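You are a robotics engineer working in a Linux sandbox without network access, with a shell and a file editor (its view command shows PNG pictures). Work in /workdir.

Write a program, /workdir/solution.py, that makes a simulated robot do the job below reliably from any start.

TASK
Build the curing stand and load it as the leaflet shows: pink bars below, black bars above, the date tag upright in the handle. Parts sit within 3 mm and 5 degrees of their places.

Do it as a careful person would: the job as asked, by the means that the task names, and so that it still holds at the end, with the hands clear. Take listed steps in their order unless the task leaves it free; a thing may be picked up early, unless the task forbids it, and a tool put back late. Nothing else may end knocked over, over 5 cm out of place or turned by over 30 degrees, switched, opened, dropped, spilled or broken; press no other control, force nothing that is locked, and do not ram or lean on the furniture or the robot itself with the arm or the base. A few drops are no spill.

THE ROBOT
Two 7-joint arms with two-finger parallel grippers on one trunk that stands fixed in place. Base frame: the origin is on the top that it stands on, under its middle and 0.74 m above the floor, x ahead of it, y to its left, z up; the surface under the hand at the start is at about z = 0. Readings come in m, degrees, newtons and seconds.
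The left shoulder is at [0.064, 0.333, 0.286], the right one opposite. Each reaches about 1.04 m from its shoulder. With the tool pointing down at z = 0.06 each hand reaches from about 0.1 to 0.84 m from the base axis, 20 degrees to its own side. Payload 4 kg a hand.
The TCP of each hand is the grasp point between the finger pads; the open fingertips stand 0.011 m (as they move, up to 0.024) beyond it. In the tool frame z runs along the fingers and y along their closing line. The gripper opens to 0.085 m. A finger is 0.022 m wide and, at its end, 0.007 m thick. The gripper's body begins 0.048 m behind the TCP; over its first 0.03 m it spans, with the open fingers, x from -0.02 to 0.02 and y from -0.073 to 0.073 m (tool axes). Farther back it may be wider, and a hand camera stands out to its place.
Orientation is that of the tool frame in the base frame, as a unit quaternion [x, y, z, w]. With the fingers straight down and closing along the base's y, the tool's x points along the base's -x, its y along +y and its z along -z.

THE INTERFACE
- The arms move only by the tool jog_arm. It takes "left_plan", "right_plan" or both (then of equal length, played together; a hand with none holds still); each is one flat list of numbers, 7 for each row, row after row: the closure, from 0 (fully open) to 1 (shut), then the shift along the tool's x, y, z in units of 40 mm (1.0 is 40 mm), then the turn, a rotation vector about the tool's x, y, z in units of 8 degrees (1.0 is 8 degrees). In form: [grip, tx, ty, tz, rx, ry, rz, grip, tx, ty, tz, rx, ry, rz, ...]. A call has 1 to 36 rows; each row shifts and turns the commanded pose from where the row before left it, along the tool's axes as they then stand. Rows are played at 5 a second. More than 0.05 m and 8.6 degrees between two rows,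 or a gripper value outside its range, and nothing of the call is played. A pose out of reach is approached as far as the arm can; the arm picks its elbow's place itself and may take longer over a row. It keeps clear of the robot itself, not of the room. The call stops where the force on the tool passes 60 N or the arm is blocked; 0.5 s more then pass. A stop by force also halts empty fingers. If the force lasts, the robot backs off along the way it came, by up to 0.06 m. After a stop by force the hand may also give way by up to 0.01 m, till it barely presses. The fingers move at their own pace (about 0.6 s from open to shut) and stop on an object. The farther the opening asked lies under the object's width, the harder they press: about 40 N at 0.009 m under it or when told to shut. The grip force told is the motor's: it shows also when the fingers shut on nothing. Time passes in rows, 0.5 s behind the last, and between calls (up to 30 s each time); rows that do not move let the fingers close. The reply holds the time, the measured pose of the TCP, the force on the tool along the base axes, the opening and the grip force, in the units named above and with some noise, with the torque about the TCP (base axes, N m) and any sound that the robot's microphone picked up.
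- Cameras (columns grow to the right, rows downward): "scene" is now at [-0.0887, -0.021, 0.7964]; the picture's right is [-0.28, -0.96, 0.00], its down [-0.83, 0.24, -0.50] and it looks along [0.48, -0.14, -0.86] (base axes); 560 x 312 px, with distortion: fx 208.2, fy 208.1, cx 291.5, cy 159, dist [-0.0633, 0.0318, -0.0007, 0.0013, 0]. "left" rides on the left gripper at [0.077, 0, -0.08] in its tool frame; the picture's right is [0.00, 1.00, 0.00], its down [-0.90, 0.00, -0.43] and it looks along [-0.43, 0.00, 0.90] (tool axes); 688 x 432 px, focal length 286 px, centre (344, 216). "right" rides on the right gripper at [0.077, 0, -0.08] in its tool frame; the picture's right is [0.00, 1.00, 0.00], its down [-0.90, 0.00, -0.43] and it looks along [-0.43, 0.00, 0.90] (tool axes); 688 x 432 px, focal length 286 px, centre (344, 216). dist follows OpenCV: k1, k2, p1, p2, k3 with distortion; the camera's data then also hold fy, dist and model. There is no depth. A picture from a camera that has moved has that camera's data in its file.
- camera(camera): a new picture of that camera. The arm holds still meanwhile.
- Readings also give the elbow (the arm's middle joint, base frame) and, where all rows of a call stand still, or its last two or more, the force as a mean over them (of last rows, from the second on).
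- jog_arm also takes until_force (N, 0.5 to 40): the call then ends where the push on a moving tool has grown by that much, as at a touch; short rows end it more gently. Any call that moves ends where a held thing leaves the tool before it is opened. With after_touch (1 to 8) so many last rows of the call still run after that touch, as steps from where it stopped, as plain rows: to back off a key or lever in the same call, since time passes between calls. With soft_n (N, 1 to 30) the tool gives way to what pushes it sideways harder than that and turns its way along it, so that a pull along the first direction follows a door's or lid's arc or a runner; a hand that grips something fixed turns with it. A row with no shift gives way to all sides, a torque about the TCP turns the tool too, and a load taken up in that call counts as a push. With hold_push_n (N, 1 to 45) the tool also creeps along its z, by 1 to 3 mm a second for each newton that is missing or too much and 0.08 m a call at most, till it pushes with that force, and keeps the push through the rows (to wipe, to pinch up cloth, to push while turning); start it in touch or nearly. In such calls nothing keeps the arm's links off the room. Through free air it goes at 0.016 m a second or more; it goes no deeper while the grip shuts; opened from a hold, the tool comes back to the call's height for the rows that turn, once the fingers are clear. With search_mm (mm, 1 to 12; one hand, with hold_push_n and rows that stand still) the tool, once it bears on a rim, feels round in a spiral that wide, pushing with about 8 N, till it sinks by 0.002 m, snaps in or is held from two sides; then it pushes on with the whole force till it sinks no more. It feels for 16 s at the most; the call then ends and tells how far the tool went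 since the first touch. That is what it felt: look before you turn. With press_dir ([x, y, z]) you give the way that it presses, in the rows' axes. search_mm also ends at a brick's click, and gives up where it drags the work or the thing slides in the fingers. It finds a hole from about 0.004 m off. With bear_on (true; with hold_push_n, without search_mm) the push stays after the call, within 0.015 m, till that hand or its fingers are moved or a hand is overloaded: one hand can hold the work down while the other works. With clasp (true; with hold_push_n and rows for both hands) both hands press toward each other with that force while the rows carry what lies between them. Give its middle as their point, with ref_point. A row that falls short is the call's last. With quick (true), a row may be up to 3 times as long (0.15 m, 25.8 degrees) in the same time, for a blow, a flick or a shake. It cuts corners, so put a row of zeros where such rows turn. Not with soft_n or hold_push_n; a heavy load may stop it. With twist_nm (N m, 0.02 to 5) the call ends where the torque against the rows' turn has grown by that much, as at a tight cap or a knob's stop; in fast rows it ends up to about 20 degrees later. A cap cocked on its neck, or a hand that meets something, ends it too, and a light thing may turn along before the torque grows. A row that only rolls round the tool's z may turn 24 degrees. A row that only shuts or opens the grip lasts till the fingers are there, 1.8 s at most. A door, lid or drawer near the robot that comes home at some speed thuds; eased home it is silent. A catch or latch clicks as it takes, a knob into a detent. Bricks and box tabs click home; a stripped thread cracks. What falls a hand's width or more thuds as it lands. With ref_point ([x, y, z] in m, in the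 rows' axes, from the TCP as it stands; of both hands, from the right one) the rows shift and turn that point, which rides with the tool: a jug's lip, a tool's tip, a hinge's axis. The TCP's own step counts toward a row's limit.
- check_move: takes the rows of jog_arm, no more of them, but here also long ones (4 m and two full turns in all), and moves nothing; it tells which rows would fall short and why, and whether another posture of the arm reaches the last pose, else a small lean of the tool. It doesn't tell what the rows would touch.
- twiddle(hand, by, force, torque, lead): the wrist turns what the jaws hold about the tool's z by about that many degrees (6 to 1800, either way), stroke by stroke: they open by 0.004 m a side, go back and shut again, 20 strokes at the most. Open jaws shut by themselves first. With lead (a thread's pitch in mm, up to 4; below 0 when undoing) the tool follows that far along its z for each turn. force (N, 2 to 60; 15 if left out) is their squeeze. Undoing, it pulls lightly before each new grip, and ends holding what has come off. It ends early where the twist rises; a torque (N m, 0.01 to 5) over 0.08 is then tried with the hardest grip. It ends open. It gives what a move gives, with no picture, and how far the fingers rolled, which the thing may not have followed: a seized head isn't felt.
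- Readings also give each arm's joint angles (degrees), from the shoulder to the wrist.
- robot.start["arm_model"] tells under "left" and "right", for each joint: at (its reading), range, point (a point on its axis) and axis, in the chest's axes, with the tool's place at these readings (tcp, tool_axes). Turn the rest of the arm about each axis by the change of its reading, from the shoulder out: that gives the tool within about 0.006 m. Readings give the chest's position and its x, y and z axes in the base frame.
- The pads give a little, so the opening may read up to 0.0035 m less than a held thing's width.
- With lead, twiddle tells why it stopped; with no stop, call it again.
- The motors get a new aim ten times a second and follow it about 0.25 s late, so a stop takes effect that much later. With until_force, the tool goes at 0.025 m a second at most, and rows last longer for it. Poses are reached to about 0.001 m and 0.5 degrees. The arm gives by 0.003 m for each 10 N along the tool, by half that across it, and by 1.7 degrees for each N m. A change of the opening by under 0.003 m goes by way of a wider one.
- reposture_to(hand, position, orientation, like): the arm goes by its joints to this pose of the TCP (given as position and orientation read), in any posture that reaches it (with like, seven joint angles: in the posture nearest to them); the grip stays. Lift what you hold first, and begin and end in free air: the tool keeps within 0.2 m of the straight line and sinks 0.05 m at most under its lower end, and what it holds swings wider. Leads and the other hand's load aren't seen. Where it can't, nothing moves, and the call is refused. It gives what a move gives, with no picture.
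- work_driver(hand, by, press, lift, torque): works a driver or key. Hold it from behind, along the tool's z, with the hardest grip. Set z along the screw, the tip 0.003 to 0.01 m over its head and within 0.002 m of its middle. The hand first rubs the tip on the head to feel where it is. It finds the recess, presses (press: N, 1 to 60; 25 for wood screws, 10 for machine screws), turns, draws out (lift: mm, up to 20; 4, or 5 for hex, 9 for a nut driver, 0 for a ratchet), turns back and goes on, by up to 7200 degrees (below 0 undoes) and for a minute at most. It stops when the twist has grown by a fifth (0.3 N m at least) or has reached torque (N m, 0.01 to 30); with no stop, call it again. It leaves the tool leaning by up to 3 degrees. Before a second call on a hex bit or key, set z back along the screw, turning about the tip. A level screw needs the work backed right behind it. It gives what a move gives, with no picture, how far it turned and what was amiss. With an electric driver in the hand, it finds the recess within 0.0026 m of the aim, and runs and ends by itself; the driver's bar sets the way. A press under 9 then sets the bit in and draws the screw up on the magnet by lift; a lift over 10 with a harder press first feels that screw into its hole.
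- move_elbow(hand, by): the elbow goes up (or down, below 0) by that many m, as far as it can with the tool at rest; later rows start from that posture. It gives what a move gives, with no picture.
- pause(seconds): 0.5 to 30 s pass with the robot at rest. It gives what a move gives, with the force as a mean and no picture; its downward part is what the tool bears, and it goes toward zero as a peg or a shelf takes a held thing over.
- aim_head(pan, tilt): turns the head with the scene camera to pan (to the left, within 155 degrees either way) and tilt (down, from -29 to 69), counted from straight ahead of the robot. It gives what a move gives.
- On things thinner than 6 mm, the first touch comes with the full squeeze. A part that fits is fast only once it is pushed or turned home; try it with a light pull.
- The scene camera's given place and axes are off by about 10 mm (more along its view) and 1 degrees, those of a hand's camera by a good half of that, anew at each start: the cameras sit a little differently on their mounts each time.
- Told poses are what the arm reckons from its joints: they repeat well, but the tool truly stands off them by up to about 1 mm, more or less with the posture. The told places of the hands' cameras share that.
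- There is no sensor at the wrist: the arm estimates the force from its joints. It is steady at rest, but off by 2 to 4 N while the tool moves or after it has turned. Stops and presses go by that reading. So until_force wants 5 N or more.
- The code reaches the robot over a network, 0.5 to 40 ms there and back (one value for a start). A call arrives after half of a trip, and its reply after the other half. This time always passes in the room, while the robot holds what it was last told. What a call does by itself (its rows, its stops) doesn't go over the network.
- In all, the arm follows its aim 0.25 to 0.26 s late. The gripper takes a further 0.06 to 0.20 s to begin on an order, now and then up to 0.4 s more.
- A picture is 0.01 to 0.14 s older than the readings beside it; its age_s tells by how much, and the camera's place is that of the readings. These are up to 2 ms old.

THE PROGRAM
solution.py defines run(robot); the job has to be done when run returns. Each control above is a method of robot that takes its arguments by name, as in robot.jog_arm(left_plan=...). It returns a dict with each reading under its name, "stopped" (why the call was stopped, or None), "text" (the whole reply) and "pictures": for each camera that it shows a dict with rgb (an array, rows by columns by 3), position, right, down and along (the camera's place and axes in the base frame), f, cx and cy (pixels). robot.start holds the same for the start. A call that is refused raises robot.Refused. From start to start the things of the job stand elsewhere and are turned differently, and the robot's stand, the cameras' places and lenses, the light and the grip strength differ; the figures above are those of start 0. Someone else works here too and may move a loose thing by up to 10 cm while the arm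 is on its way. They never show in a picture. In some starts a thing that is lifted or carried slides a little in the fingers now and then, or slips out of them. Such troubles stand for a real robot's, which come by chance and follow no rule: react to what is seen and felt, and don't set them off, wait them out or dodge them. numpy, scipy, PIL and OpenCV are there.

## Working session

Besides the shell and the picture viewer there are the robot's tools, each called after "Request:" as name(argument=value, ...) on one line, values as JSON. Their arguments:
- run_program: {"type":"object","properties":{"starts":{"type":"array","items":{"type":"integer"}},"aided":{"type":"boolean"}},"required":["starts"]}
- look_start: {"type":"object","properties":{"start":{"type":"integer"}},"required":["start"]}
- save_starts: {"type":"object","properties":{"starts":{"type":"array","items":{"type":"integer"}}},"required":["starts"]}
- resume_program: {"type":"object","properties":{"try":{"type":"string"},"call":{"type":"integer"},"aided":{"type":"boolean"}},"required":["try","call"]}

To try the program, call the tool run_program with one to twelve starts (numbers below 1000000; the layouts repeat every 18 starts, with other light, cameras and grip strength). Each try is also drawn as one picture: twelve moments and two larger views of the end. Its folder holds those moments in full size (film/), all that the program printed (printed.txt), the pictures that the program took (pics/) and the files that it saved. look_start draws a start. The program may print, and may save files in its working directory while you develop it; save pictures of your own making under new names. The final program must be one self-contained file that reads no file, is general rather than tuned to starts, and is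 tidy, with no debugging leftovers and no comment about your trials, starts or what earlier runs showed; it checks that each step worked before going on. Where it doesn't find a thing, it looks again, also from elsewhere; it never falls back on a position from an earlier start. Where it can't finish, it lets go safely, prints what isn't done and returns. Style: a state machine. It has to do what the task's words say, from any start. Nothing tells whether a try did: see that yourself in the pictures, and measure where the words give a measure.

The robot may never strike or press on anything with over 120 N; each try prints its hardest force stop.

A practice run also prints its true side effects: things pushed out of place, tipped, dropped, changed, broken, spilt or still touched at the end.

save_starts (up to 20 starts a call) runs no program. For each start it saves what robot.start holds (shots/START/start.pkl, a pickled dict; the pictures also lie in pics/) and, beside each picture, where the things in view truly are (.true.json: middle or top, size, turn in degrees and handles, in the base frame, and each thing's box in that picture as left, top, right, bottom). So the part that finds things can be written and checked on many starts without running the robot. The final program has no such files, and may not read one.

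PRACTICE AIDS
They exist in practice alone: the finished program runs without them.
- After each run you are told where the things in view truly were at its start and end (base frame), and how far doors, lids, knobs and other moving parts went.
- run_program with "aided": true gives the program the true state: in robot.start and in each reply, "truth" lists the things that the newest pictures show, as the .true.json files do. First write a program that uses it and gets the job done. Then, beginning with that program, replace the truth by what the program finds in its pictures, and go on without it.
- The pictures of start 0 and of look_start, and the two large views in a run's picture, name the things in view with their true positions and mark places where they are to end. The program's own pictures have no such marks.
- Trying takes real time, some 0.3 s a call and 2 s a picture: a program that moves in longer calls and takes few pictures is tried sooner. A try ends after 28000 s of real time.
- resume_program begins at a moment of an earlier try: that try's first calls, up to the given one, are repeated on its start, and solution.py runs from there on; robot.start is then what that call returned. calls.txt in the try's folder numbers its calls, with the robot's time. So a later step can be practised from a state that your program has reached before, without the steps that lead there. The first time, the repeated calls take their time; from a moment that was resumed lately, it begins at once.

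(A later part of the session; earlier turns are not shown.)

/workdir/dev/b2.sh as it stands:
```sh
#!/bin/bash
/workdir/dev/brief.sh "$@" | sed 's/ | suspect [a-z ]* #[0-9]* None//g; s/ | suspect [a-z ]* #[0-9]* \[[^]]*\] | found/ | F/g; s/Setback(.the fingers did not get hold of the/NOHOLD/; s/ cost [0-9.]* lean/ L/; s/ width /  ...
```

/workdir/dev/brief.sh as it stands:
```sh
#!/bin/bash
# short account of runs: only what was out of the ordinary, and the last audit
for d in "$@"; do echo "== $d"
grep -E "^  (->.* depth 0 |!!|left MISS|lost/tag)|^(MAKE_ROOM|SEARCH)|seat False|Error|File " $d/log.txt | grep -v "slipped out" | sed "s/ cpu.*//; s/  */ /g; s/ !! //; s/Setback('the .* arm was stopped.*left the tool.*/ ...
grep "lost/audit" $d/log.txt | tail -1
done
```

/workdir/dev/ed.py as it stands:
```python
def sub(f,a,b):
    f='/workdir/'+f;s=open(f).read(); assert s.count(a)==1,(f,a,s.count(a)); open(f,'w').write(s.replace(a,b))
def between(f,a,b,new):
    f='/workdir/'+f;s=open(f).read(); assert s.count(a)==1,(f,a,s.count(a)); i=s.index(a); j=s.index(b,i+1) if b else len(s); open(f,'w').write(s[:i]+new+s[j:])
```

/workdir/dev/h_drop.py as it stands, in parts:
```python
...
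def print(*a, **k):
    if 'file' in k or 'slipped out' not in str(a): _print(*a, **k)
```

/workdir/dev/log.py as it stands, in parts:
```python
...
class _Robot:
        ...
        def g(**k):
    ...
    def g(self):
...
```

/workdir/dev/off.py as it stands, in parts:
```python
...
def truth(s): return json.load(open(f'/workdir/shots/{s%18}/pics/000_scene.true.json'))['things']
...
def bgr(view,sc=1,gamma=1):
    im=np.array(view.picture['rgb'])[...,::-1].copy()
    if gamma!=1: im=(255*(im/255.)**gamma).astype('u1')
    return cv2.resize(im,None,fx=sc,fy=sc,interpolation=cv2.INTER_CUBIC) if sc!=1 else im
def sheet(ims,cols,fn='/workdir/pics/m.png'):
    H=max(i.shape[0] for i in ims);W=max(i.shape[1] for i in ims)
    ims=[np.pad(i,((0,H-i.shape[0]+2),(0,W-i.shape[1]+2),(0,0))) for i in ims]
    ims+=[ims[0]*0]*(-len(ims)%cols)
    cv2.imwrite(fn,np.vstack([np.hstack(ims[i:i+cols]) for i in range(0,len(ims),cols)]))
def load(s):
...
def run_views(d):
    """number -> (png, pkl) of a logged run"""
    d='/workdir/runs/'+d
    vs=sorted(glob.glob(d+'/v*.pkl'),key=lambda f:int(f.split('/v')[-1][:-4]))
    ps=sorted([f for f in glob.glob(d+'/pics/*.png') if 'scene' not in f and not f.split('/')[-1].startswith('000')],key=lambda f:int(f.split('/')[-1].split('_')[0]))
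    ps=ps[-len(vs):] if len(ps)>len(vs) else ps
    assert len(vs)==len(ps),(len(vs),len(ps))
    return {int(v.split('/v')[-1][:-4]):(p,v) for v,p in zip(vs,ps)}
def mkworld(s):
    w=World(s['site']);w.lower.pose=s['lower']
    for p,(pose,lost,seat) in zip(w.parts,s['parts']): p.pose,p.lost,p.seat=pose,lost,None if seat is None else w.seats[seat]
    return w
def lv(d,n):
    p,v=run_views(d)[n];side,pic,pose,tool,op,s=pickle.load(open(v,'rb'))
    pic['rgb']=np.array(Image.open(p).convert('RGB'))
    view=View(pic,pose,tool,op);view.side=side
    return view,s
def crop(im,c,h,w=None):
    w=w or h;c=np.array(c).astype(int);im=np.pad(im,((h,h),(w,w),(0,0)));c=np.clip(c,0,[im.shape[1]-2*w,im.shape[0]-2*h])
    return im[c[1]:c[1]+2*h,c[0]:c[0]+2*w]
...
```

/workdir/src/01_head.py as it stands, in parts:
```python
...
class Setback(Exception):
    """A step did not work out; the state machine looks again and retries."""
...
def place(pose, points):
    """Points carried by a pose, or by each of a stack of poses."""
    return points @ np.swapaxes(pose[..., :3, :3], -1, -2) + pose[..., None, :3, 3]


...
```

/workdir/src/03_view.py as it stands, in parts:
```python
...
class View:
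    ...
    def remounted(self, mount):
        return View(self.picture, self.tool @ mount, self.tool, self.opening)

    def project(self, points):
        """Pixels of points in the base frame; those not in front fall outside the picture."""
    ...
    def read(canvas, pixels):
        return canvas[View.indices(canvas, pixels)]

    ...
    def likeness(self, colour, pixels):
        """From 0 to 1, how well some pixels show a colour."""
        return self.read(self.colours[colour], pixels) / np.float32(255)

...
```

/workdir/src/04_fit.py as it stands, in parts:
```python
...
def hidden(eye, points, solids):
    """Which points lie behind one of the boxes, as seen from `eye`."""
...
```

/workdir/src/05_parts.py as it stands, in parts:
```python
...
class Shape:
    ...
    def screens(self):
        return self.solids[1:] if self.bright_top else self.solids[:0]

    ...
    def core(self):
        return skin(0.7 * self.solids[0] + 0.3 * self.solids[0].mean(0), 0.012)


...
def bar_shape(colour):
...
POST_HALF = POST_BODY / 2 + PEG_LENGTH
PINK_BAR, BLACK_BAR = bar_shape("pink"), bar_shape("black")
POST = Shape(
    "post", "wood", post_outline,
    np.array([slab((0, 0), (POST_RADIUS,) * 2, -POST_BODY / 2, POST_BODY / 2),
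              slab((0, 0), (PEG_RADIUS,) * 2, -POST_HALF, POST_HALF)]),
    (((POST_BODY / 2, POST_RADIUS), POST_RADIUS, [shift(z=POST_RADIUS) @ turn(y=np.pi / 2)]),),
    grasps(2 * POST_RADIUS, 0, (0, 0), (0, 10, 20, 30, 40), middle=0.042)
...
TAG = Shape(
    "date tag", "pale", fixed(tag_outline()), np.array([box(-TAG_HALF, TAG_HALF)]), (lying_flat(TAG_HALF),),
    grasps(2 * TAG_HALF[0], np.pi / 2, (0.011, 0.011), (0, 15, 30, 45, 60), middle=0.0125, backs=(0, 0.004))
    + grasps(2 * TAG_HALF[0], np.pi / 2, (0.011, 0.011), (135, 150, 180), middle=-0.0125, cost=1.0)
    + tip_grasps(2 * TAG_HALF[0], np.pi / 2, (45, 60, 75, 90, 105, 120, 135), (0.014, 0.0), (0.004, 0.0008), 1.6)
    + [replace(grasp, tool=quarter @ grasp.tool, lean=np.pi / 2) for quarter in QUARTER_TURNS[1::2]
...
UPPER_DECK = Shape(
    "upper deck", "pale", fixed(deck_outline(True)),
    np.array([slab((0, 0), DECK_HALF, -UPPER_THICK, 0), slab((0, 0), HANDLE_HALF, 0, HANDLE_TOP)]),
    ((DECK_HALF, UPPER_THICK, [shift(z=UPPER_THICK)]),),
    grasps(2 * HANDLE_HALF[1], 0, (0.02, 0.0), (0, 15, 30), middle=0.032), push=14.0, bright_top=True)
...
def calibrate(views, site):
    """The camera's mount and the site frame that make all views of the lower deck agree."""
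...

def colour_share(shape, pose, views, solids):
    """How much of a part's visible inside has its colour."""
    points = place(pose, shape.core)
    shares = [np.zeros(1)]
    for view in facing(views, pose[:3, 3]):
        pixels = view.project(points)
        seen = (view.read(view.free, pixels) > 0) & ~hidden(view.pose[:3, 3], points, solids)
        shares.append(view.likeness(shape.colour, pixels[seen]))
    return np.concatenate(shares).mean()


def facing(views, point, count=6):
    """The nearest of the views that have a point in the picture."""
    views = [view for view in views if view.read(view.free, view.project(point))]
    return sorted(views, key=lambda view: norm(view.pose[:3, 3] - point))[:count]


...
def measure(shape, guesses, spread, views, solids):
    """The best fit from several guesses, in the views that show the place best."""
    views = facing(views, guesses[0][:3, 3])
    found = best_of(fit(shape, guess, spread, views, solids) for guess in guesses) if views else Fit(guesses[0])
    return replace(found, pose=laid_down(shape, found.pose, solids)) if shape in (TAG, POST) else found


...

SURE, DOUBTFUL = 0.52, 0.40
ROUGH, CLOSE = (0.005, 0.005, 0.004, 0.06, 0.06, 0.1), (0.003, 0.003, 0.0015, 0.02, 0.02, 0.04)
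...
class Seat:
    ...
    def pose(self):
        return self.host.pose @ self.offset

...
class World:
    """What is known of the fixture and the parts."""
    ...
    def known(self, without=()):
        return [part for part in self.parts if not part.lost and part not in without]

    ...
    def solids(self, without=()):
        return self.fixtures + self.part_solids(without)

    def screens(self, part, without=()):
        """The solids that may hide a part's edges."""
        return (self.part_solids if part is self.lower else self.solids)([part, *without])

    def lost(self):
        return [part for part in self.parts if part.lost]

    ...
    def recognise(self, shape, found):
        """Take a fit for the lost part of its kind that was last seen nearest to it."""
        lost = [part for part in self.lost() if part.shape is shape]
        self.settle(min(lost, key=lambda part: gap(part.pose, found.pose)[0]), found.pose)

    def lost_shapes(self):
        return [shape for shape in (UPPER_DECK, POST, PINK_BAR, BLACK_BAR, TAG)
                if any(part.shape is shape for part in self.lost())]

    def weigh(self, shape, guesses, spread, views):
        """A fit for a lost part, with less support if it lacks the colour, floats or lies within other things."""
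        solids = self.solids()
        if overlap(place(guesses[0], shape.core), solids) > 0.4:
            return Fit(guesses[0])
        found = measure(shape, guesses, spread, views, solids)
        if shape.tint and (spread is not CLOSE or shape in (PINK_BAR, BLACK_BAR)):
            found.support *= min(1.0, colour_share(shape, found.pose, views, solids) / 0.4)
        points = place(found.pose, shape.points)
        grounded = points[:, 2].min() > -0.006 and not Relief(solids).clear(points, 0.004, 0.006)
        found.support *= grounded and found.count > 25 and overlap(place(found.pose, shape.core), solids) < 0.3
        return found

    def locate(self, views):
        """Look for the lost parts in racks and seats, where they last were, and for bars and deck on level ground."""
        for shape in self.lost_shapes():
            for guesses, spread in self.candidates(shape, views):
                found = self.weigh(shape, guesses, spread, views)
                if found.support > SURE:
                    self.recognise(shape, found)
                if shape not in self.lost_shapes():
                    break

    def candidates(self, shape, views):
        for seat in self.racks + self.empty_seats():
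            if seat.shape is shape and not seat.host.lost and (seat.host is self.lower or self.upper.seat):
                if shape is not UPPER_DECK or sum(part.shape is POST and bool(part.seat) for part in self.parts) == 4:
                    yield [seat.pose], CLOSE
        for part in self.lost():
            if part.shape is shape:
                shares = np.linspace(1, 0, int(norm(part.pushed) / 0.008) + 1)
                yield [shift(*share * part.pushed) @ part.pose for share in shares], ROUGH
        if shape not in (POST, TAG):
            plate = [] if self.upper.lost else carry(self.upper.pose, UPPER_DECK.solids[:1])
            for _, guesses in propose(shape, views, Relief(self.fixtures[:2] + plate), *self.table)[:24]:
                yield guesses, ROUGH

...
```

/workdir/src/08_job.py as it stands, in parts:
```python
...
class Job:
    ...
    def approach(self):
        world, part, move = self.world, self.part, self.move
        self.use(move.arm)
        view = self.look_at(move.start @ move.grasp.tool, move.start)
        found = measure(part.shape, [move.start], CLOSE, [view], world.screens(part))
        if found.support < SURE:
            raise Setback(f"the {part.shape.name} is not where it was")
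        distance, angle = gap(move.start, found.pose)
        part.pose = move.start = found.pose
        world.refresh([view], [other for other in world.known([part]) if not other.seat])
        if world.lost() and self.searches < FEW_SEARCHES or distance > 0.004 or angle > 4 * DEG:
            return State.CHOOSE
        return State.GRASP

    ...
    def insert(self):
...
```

View /workdir/pics/m.png

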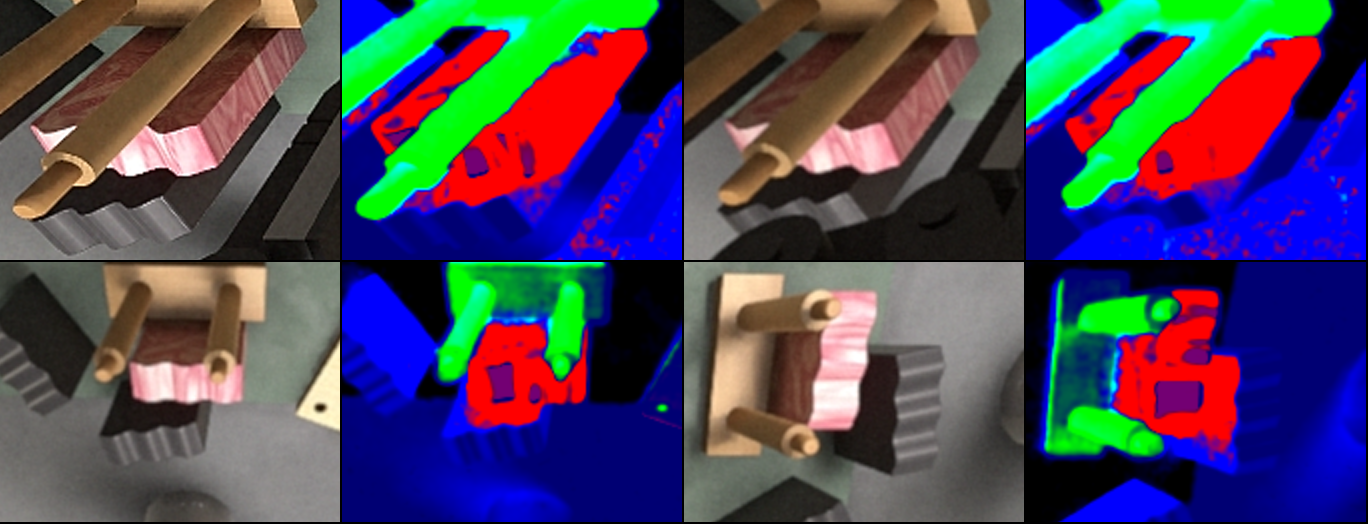

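```bash
cd /workdir/dev && cat > t_x.py <<'E'
from off import *
def top_share(shape,pose,views,solids,colour):
    k=np.argmax(np.abs(pose[2,:3]));top=shape.core.copy();top[:,k]=shape.solids[0][7 if pose[2,k]>0 else 0,k]
    points=place(pose,top);sh=[np.zeros(1)]
    for view in facing(views,pose[:3,3]):
        px=view.project(points);seen=(view.read(view.free,px)>0)&~hidden(view.pose[:3,3],points,solids)
        sh.append(view.likeness(colour,px[seen]))
    return np.concatenate(sh).mean()
R={0:[],1:[]};A={0:[],1:[]}
for d in sorted(glob.glob('/workdir/runs/03[23]_start*')+glob.glob('/workdir/runs/023_start*')):
    d=d.split('/')[-1];S=sorted(glob.glob('/workdir/runs/'+d+'/s*.pkl'),key=lambda f:int(f.split('/s')[-1][:-4]))
    if not S or d=='033_start11': continue
    s=pickle.load(open(S[0],'rb'));w=mkworld(s);RV=run_views(d);N=sorted(RV)
    views=[lv(d,n)[0].remounted(s['mounts'][i//7]) for i,n in enumerate(N[:14])]
    for p in w.known():
        if 'bar' in p.shape.name: R[p.shape is BLACK_BAR].append([top_share(p.shape,p.pose,views,w.screens(p),c) for c in ('pink','black')]+[colour_share(p.shape,p.pose,views,w.screens(p))])
    txt=open('/workdir/runs/'+d+'/log.txt').read()
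    import re
    for n in re.findall(r'GRASP \(#(\d+)\)',txt)[:30]:
        v,s=lv(d,int(n));w=mkworld(s);p=w.parts[s['part']]
        if 'bar' in p.shape.name:
            a=[top_share(p.shape,p.pose,[v],w.screens(p),c) for c in ('pink','black')]+[colour_share(p.shape,p.pose,[v],w.screens(p))];A[p.shape is BLACK_BAR].append(a)
            if a[p.shape is BLACK_BAR]<0.3: print(d,n,p.shape.name,np.round(a,2))
for nm,X in (('survey',R),('approach',A)):
    for b in (0,1): print(nm,'black' if b else 'pink',len(X[b]),'top pink/top black/core own\n',np.percentile(X[b],[0,2,10,50,90,98,100],axis=0).T)
E
time python3 t_x.py
```

```text
survey pink 92 top pink/top black/core own
 [[0.36 0.41 0.49 0.85 1.   1.   1.  ]
 [0.   0.   0.   0.08 0.36 0.43 0.44]
 [0.78 0.82 0.88 0.94 1.   1.   1.  ]]
survey black 92 top pink/top black/core own
 [[0.   0.   0.   0.   0.   0.02 0.04]
 [0.45 0.48 0.5  0.59 0.72 0.74 0.85]
 [0.59 0.64 0.7  0.78 0.86 0.92 0.92]]
approach pink 147 top pink/top black/core own
 [[0.52 0.76 0.87 0.99 0.99 0.99 0.99]
 [0.   0.   0.   0.   0.07 0.17 0.37]
 [0.6  0.77 0.91 0.99 0.99 0.99 0.99]]
approach black 137 top pink/top black/core own
 [[0.   0.   0.   0.   0.   0.1  0.37]
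 [0.45 0.45 0.46 0.61 0.77 0.85 0.89]
 [0.45 0.45 0.5  0.69 0.88 0.93 0.97]]
real	0m42.518s
user	0m38.435s
sys	0m0.934s
```

```bash
cd /workdir && python3 - <<'E'
import sys; sys.path.insert(0,'dev')
from ed import *
f='src/05_parts.py'
between(f,'def colour_share(','def facing(','''def colouring(shape, pose, views, solids):
    """From 0 to 1, whether a part has its colour: in its body, and on top, where no neighbour tints it."""
    def share(points):
        shares = [[0.3]]
        for view in facing(views, pose[:3, 3]):
            pixels = view.project(points)
            seen = (view.read(view.free, pixels) > 0) & ~hidden(view.pose[:3, 3], points, solids)
            shares.append(view.likeness(shape.colour, pixels[seen]))
        return np.concatenate(shares).mean()

    top, axis = shape.core.copy(), np.argmax(np.abs(pose[2, :3]))
    top[:, axis] = shape.solids[0][-1 if pose[2, axis] > 0 else 0, axis]
    return min(1.0, share(place(pose, shape.core)) / 0.4, share(place(pose, top)) / 0.3)


''')
sub(f,'found.support *= min(1.0, colour_share(shape, found.pose, views, solids) / 0.4)','found.support *= colouring(shape, found.pose, views, solids)')
sub(f,'(spread is not CLOSE or shape in (PINK_BAR, BLACK_BAR))','(spread is not CLOSE or shape in BARS)')
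sub(f,'PINK_BAR, BLACK_BAR = bar_shape("pink"), bar_shape("black")','BARS = PINK_BAR, BLACK_BAR = bar_shape("pink"), bar_shape("black")')
sub(f,'SURE, DOUBTFUL = 0.52, 0.40','CERTAIN, SURE, DOUBTFUL = 0.66, 0.52, 0.40')
between(f,'    def locate(self','    def candidates(','''    def locate(self, views):
        """Look for the lost parts; weaker fits are weighed again once the parts that may hide them are known."""
        weaker = []
        for shape in self.lost_shapes():
            for guesses, spread in self.candidates(shape, views):
                found = self.weigh(shape, guesses, spread, views)
                if found.support > CERTAIN:
                    self.recognise(shape, found)
                elif found.support > DOUBTFUL:
                    weaker.append((found, shape, spread))
                if shape not in self.lost_shapes():
                    break
        for found, shape, spread in sorted(weaker, key=lambda entry: -entry[0].support):
            if shape in self.lost_shapes():
                found = self.weigh(shape, [found.pose], spread, views)
                if found.support > SURE:
                    self.recognise(shape, found)

''')
sub(f,'''    def candidates(self, shape, views):
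''','''    def candidates(self, shape, views):
        """Guesses at a lost part: in racks and seats, where it last was, and for bars and deck on level ground."""
''')
f='src/08_job.py'
sub(f,'''        if found.support < SURE:
            raise Setback(f"the {part.shape.name} is not where it was")''','''        if part.shape in BARS:
            found.support *= colouring(part.shape, found.pose, [view], world.screens(part))
        if found.support < SURE:
            raise Setback(f"the {part.shape.name} is not where it was")''')
E
cd dev; cat > t_sur.py <<'E'
from off import *
NM={'rose soap':PINK_BAR,'charcoal soap':BLACK_BAR,'upper deck':UPPER_DECK,'post':POST,'date tag':TAG}
for d in sys.argv[1:]:
    d=d.split('/')[-1];N=sorted(run_views(d))[:14];V=[lv(d,n) for n in N];t0=time.process_time()
    site=V[-1][1]['site'];views=[]
    for vs in ([v for v,s in V[:7]],[v for v,s in V[7:]]):
        mount,site=calibrate(vs[4:]+vs[:4],site);views+=[v.remounted(mount) for v in vs]
    w=World(site,views);w.locate(views);out=[];sup=[]
    for t in truth(int(d.split('start')[1])):
        if t['name'] not in NM: continue
        c=lambda p:p.pose[:3,3] if p.shape is not UPPER_DECK else place(p.pose,np.array([[0,0,0.014]]))[0]
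        e=min([norm(c(p)-t['centre']) for p in w.known() if p.shape is NM[t['name']]],default=9)
        if e>0.003: out.append('%s:%.0f'%(t['name'],1000*e))
    print(d,'%.0fs'%(time.process_time()-t0),[p.shape.name for p in w.lost()],*out,flush=True)
E
(python3 t_sur.py ../runs/033_start* ../runs/023_start{21,29,30,31} & python3 t_sur.py ../runs/032_start* ../runs/023_start{32,33,34,35}; wait) 2>&1 | sort | tr '\n' ';'
```

```text
         ~^^^^;    site=V[-1][1]['site'];views=[];  File "/workdir/dev/t_sur.py", line 5, in <module>;023_start21 37s [];023_start32 15s [];023_start33 16s [];023_start34 16s [];023_start35 16s [];032_start37 23s [];032_start38 17s [];032_start39 15s [];032_start40 15s [];032_start41 15s [];032_start42 16s [];032_start43 16s [];032_start44 34s ['date tag'] date tag:9000;032_start45 15s [];032_start46 15s [];033_start10 17s [];033_start11 21s ['black bar'] charcoal soap:104;033_start13 15s [];033_start14 16s [];033_start16 15s [];033_start17 18s [];033_start6 19s [];033_start9 14s [];IndexError: list index out of range;Traceback (most recent call last):;
```

```bash
cd /workdir && dev/b2.sh runs/033_start9 | head -24 | cut -c1-200;  dev/b2.sh runs/033_start17 | head -40 | cut -c1-200
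```

```text
== runs/033_start9
DROP pink bar at [432 -59 188] #50 | S#52 | found pink bar 0.70 [318 -142 60] u[-1 -0 -0]
 -> pink bar 6 left L 45 w28 from [318 -142 59] to [461 -250 50 ]
DROP pink bar at [264 82 186] #118 | S#120 | found pink bar 0.72 [183 224 19] u[-0.05 1 -0.07]
 -> pink bar 9 right L 105 w75 from [183 223 19] to [441 -270 23 ]
 -> pink bar 9 right L 60 w75 from [442 -269 23] to [461 -250 50 ]
DROP pink bar at [349 128 256] #202 | S#204 | F post 0.81 [311 174 81] u[0.11 0.23 0.97] | F pink bar 0.82 [386 262 33] u[-0.11 0.98 -0.15]
MAKE_ROOM (#223)
 -> black bar 10 left L 0 w28 from [458 317 50] to [141 -90 41 ]
DROP black bar at [404 210 189] #233 | S#235 | found black bar 0.67 [568 202 41] u[0.01 0 -1 ]
 -> pink bar 12 right L 60 w75 from [385 262 33] to [461 -250 50 ]
 -> pink bar 3 right L 75 w75 from [572 -458 14] to [461 449 41 ]
DROP pink bar at [522 -100 213] #296 | S#298 | F pink bar 0.81 [518 -182 38] u[0.03 0.82 -0.57]
 -> pink bar 3 left L 135 w75 from [518 -182 37] to [441 329 23 ]
held pink bar True #333 [4.9 -0 5.9 -0.1 11 0.1]
 -> pink bar 3 left L 45 w75 from [441 329 22] to [461 -270 50 ]
SLIP | S#372 | found pink bar 0.80 [460 -271 51] u[0 0 1]
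DROP post at [333 -32 219] #417 | S#419 | F post 0.75 [250 140 18] u[-0.5 0.87 -0 ]
held post False #443 [0 0 0 0 0 0]
NOHOLD post') | S#446 | found post 0.74 [250 140 18] u[-1 0 -0]
DROP post at [357 -22 220] #514 | S#516 | S#522 | F post 0.71 [348 -27 21] u[0.26 0.97 -0 ]
MAKE_ROOM (#537)
drag upper deck left top cost 0.6 at [316 -121 46] z [-0 -0 -1] by [-75 130 0] | S#557 | found upper deck 0.82 [247 24 22] u[-0 -0 1] | found post 0.71 [350 -17 18] u[0.26 0.97 0 ] | found black bar 0
Setback('the pink bar does not go into its place') |  left MISS |  left MISS |  left MISS |  left MISS |  left MISS |  left MISS |  left MISS
== runs/033_start17
DROP pink bar at [447 -23 183] #51 | S#53 | found pink bar 0.73 [442 -61 75] u[0.01 0 1 ]
DROP pink bar at [382 77 188] #95 | S#97 | found pink bar 0.74 [333 84 33] u[0.02 1 -0.05]
 -> pink bar 12 left L 60 w75 from [332 84 33] to [521 591 41 ]
DROP pink bar at [328 422 263] #182 | S#184 | found pink bar 0.81 [336 451 23] u[0 1 -0]
 -> pink bar 9 left L 90 w75 from [336 450 23] to [441 330 23 ]
SLIP | S#203 | found pink bar 0.73 [422 359 23] u[0.01 1 -0.01]
 -> pink bar 9 left L 75 w75 from [422 359 23] to [521 591 41 ]
DROP post at [386 247 219] #292 | S#294 | F post 0.72 [496 375 18] u[-0.5 0.87 -0 ]
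held post True #319 [-0.6 0.1 13 -0 -11 -0 ]
Setback('the post is not where it was put') | S#333 | found post 0.70 [485 204 84] u[0 -0 1]
held post False #361 [0 0 0 0 0 0]
DROP post at [329 115 220] #377 | S#379 | F post 0.75 [305 146 18] u[1 0.08 0 ]
DROP upper deck at [237 88 196] #435 | S#437 | found upper deck 0.83 [212 83 22] u[0.03 -0.04 1 ]
SLIP | S#487 | found black bar 0.75 [413 356 51] u[-0 -0.01 1 ]
DROP black bar at [303 -17 236] #527 | S#529 | found black bar 0.58 [297 -33 20] u[-0.01 1 0.02]
 -> black bar 7 left L 105 w75 from [296 -32 20] to [282 -29 23 ]
SLIP | S#548 | found black bar 0.66 [284 -27 22] u[0 1 0]
 -> black bar 7 right L 45 w75 from [283 -27 21] to [262 130 50 ]
SLIP | S#570 | found black bar 0.63 [331 2 27] u[-0.04 1 0.02]
 -> black bar 7 left L 120 w75 from [330 1.76 26] to [421 430 23 ]
held black bar False #587 [0 0 0 0 0 0]
 -> black bar 7 left L 45 w75 from [421 430 22] to [442 -189 50 ]
held black bar True #634 [-0.2 0.4 3.3 0.2 -0.3 0.2]
held black bar False #654 [0 0 0 0 0 0]
NOHOLD black bar') | S#657 | found black bar 0.67 [454 -322 51] u[0 -0.01 1 ]
DROP black bar at [438 -52 347] #673 | S#675 | F black bar 0.70 [438 -96 52] u[0.01 -0.38 0.92]
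 -> black bar 4 right L 45 w75 from [438 -96 52 ] to [262 30 50 ] | S#710 | found black bar 0.58 [442 23 170] u[0 1 -0.05] |  left MISS |  left MISS |  left MISS |  left MISS |  left MISS |  left MISS
Setback('the black bar does not go into its place')
held black bar True #795 [-0.1 0.1 4.7 0 -0.2 -0 ] |  left MISS |  left MISS |  left MISS |  left MISS |  left MISS |  left MISS |  left MISS
Setback('the black bar does not go into its place') |  left MISS |  left MISS |  left MISS |  left MISS |  left MISS |  left MISS |  left MISS
Setback('the black bar does not go into its place')
SLIP | S#991 | found black bar 0.63 [550 347 41] u[0.99 0.07 -0.09] |  left MISS |  left MISS |  left MISS |  left MISS |  left MISS |  left MISS |  left MISS
Setback('the black bar does not go into its place') |  left MISS |  left MISS |  left MISS |  left MISS |  left MISS |  left MISS |  left MISS
Setback('the black bar does not go into its place') |  left MISS |  left MISS |  left MISS |  left MISS |  left MISS |  left MISS |  left MISS
Setback('the black bar does not go into its place') |  left MISS |  left MISS |  left MISS |  left MISS |  left MISS |  left MISS |  left MISS
Setback('the black bar does not go into its place') |  left MISS |  left MISS |  left MISS |  left MISS |  left MISS |  left MISS
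held black bar True #1361 [-0.7 -0 3.3 -0.2 -5.6 0 ] |  left MISS
Setback('the black bar does not go into its place') |  left MISS |  left MISS |  left MISS |  left MISS |  left MISS |  left MISS |  left MISS
Setback('the black bar does not go into its place') |  left MISS |  left MISS |  left MISS |  left MISS |  left MISS |  left MISS |  left MISS
```

```bash
cd /workdir/dev && cat > t_x.py <<'E'
from off import *
_w=World.weigh
ims=[]
for d,shape,P in (('033_start11',BLACK_BAR,np.array([0.23,0.34,0.05])),('032_start44',TAG,np.array([0.25,-0.277,0.036]))):
    N=sorted(run_views(d))[:14];V=[lv(d,n) for n in N]
    site=V[-1][1]['site'];views=[]
    for vs in ([v for v,s in V[:7]],[v for v,s in V[7:]]):
        mount,site=calibrate(vs[4:]+vs[:4],site);views+=[v.remounted(mount) for v in vs]
    w=World(site,views)
    def weigh(self,sh,g,sp,vs):
        f=_w(self,sh,g,sp,vs)
        if sh is shape and norm(g[0][:3,3]-P)<0.03: print(sh.name,'%.2f'%f.support,f.count,np.round(1000*g[0][:3,3]),np.round(1000*f.pose[:3,3]),'colour %.2f'%colouring(sh,f.pose,vs,self.solids()),'raw %.2f'%measure(sh,g,sp,vs,self.solids()).support)
        return f
    World.weigh=weigh
    w.locate(views);print([p.shape.name for p in w.lost()])
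    if shape is TAG:
        for v in facing(views,P): ims.append(crop(bgr(v,3),3*v.project(P),100,130))
sheet(ims,6)
E
python3 t_x.py
```

```text
['black bar']
date tag 0.23 683 [ 251. -276.   36.] [ 248. -278.   36.] colour 0.97 raw 0.23
['date tag']
```

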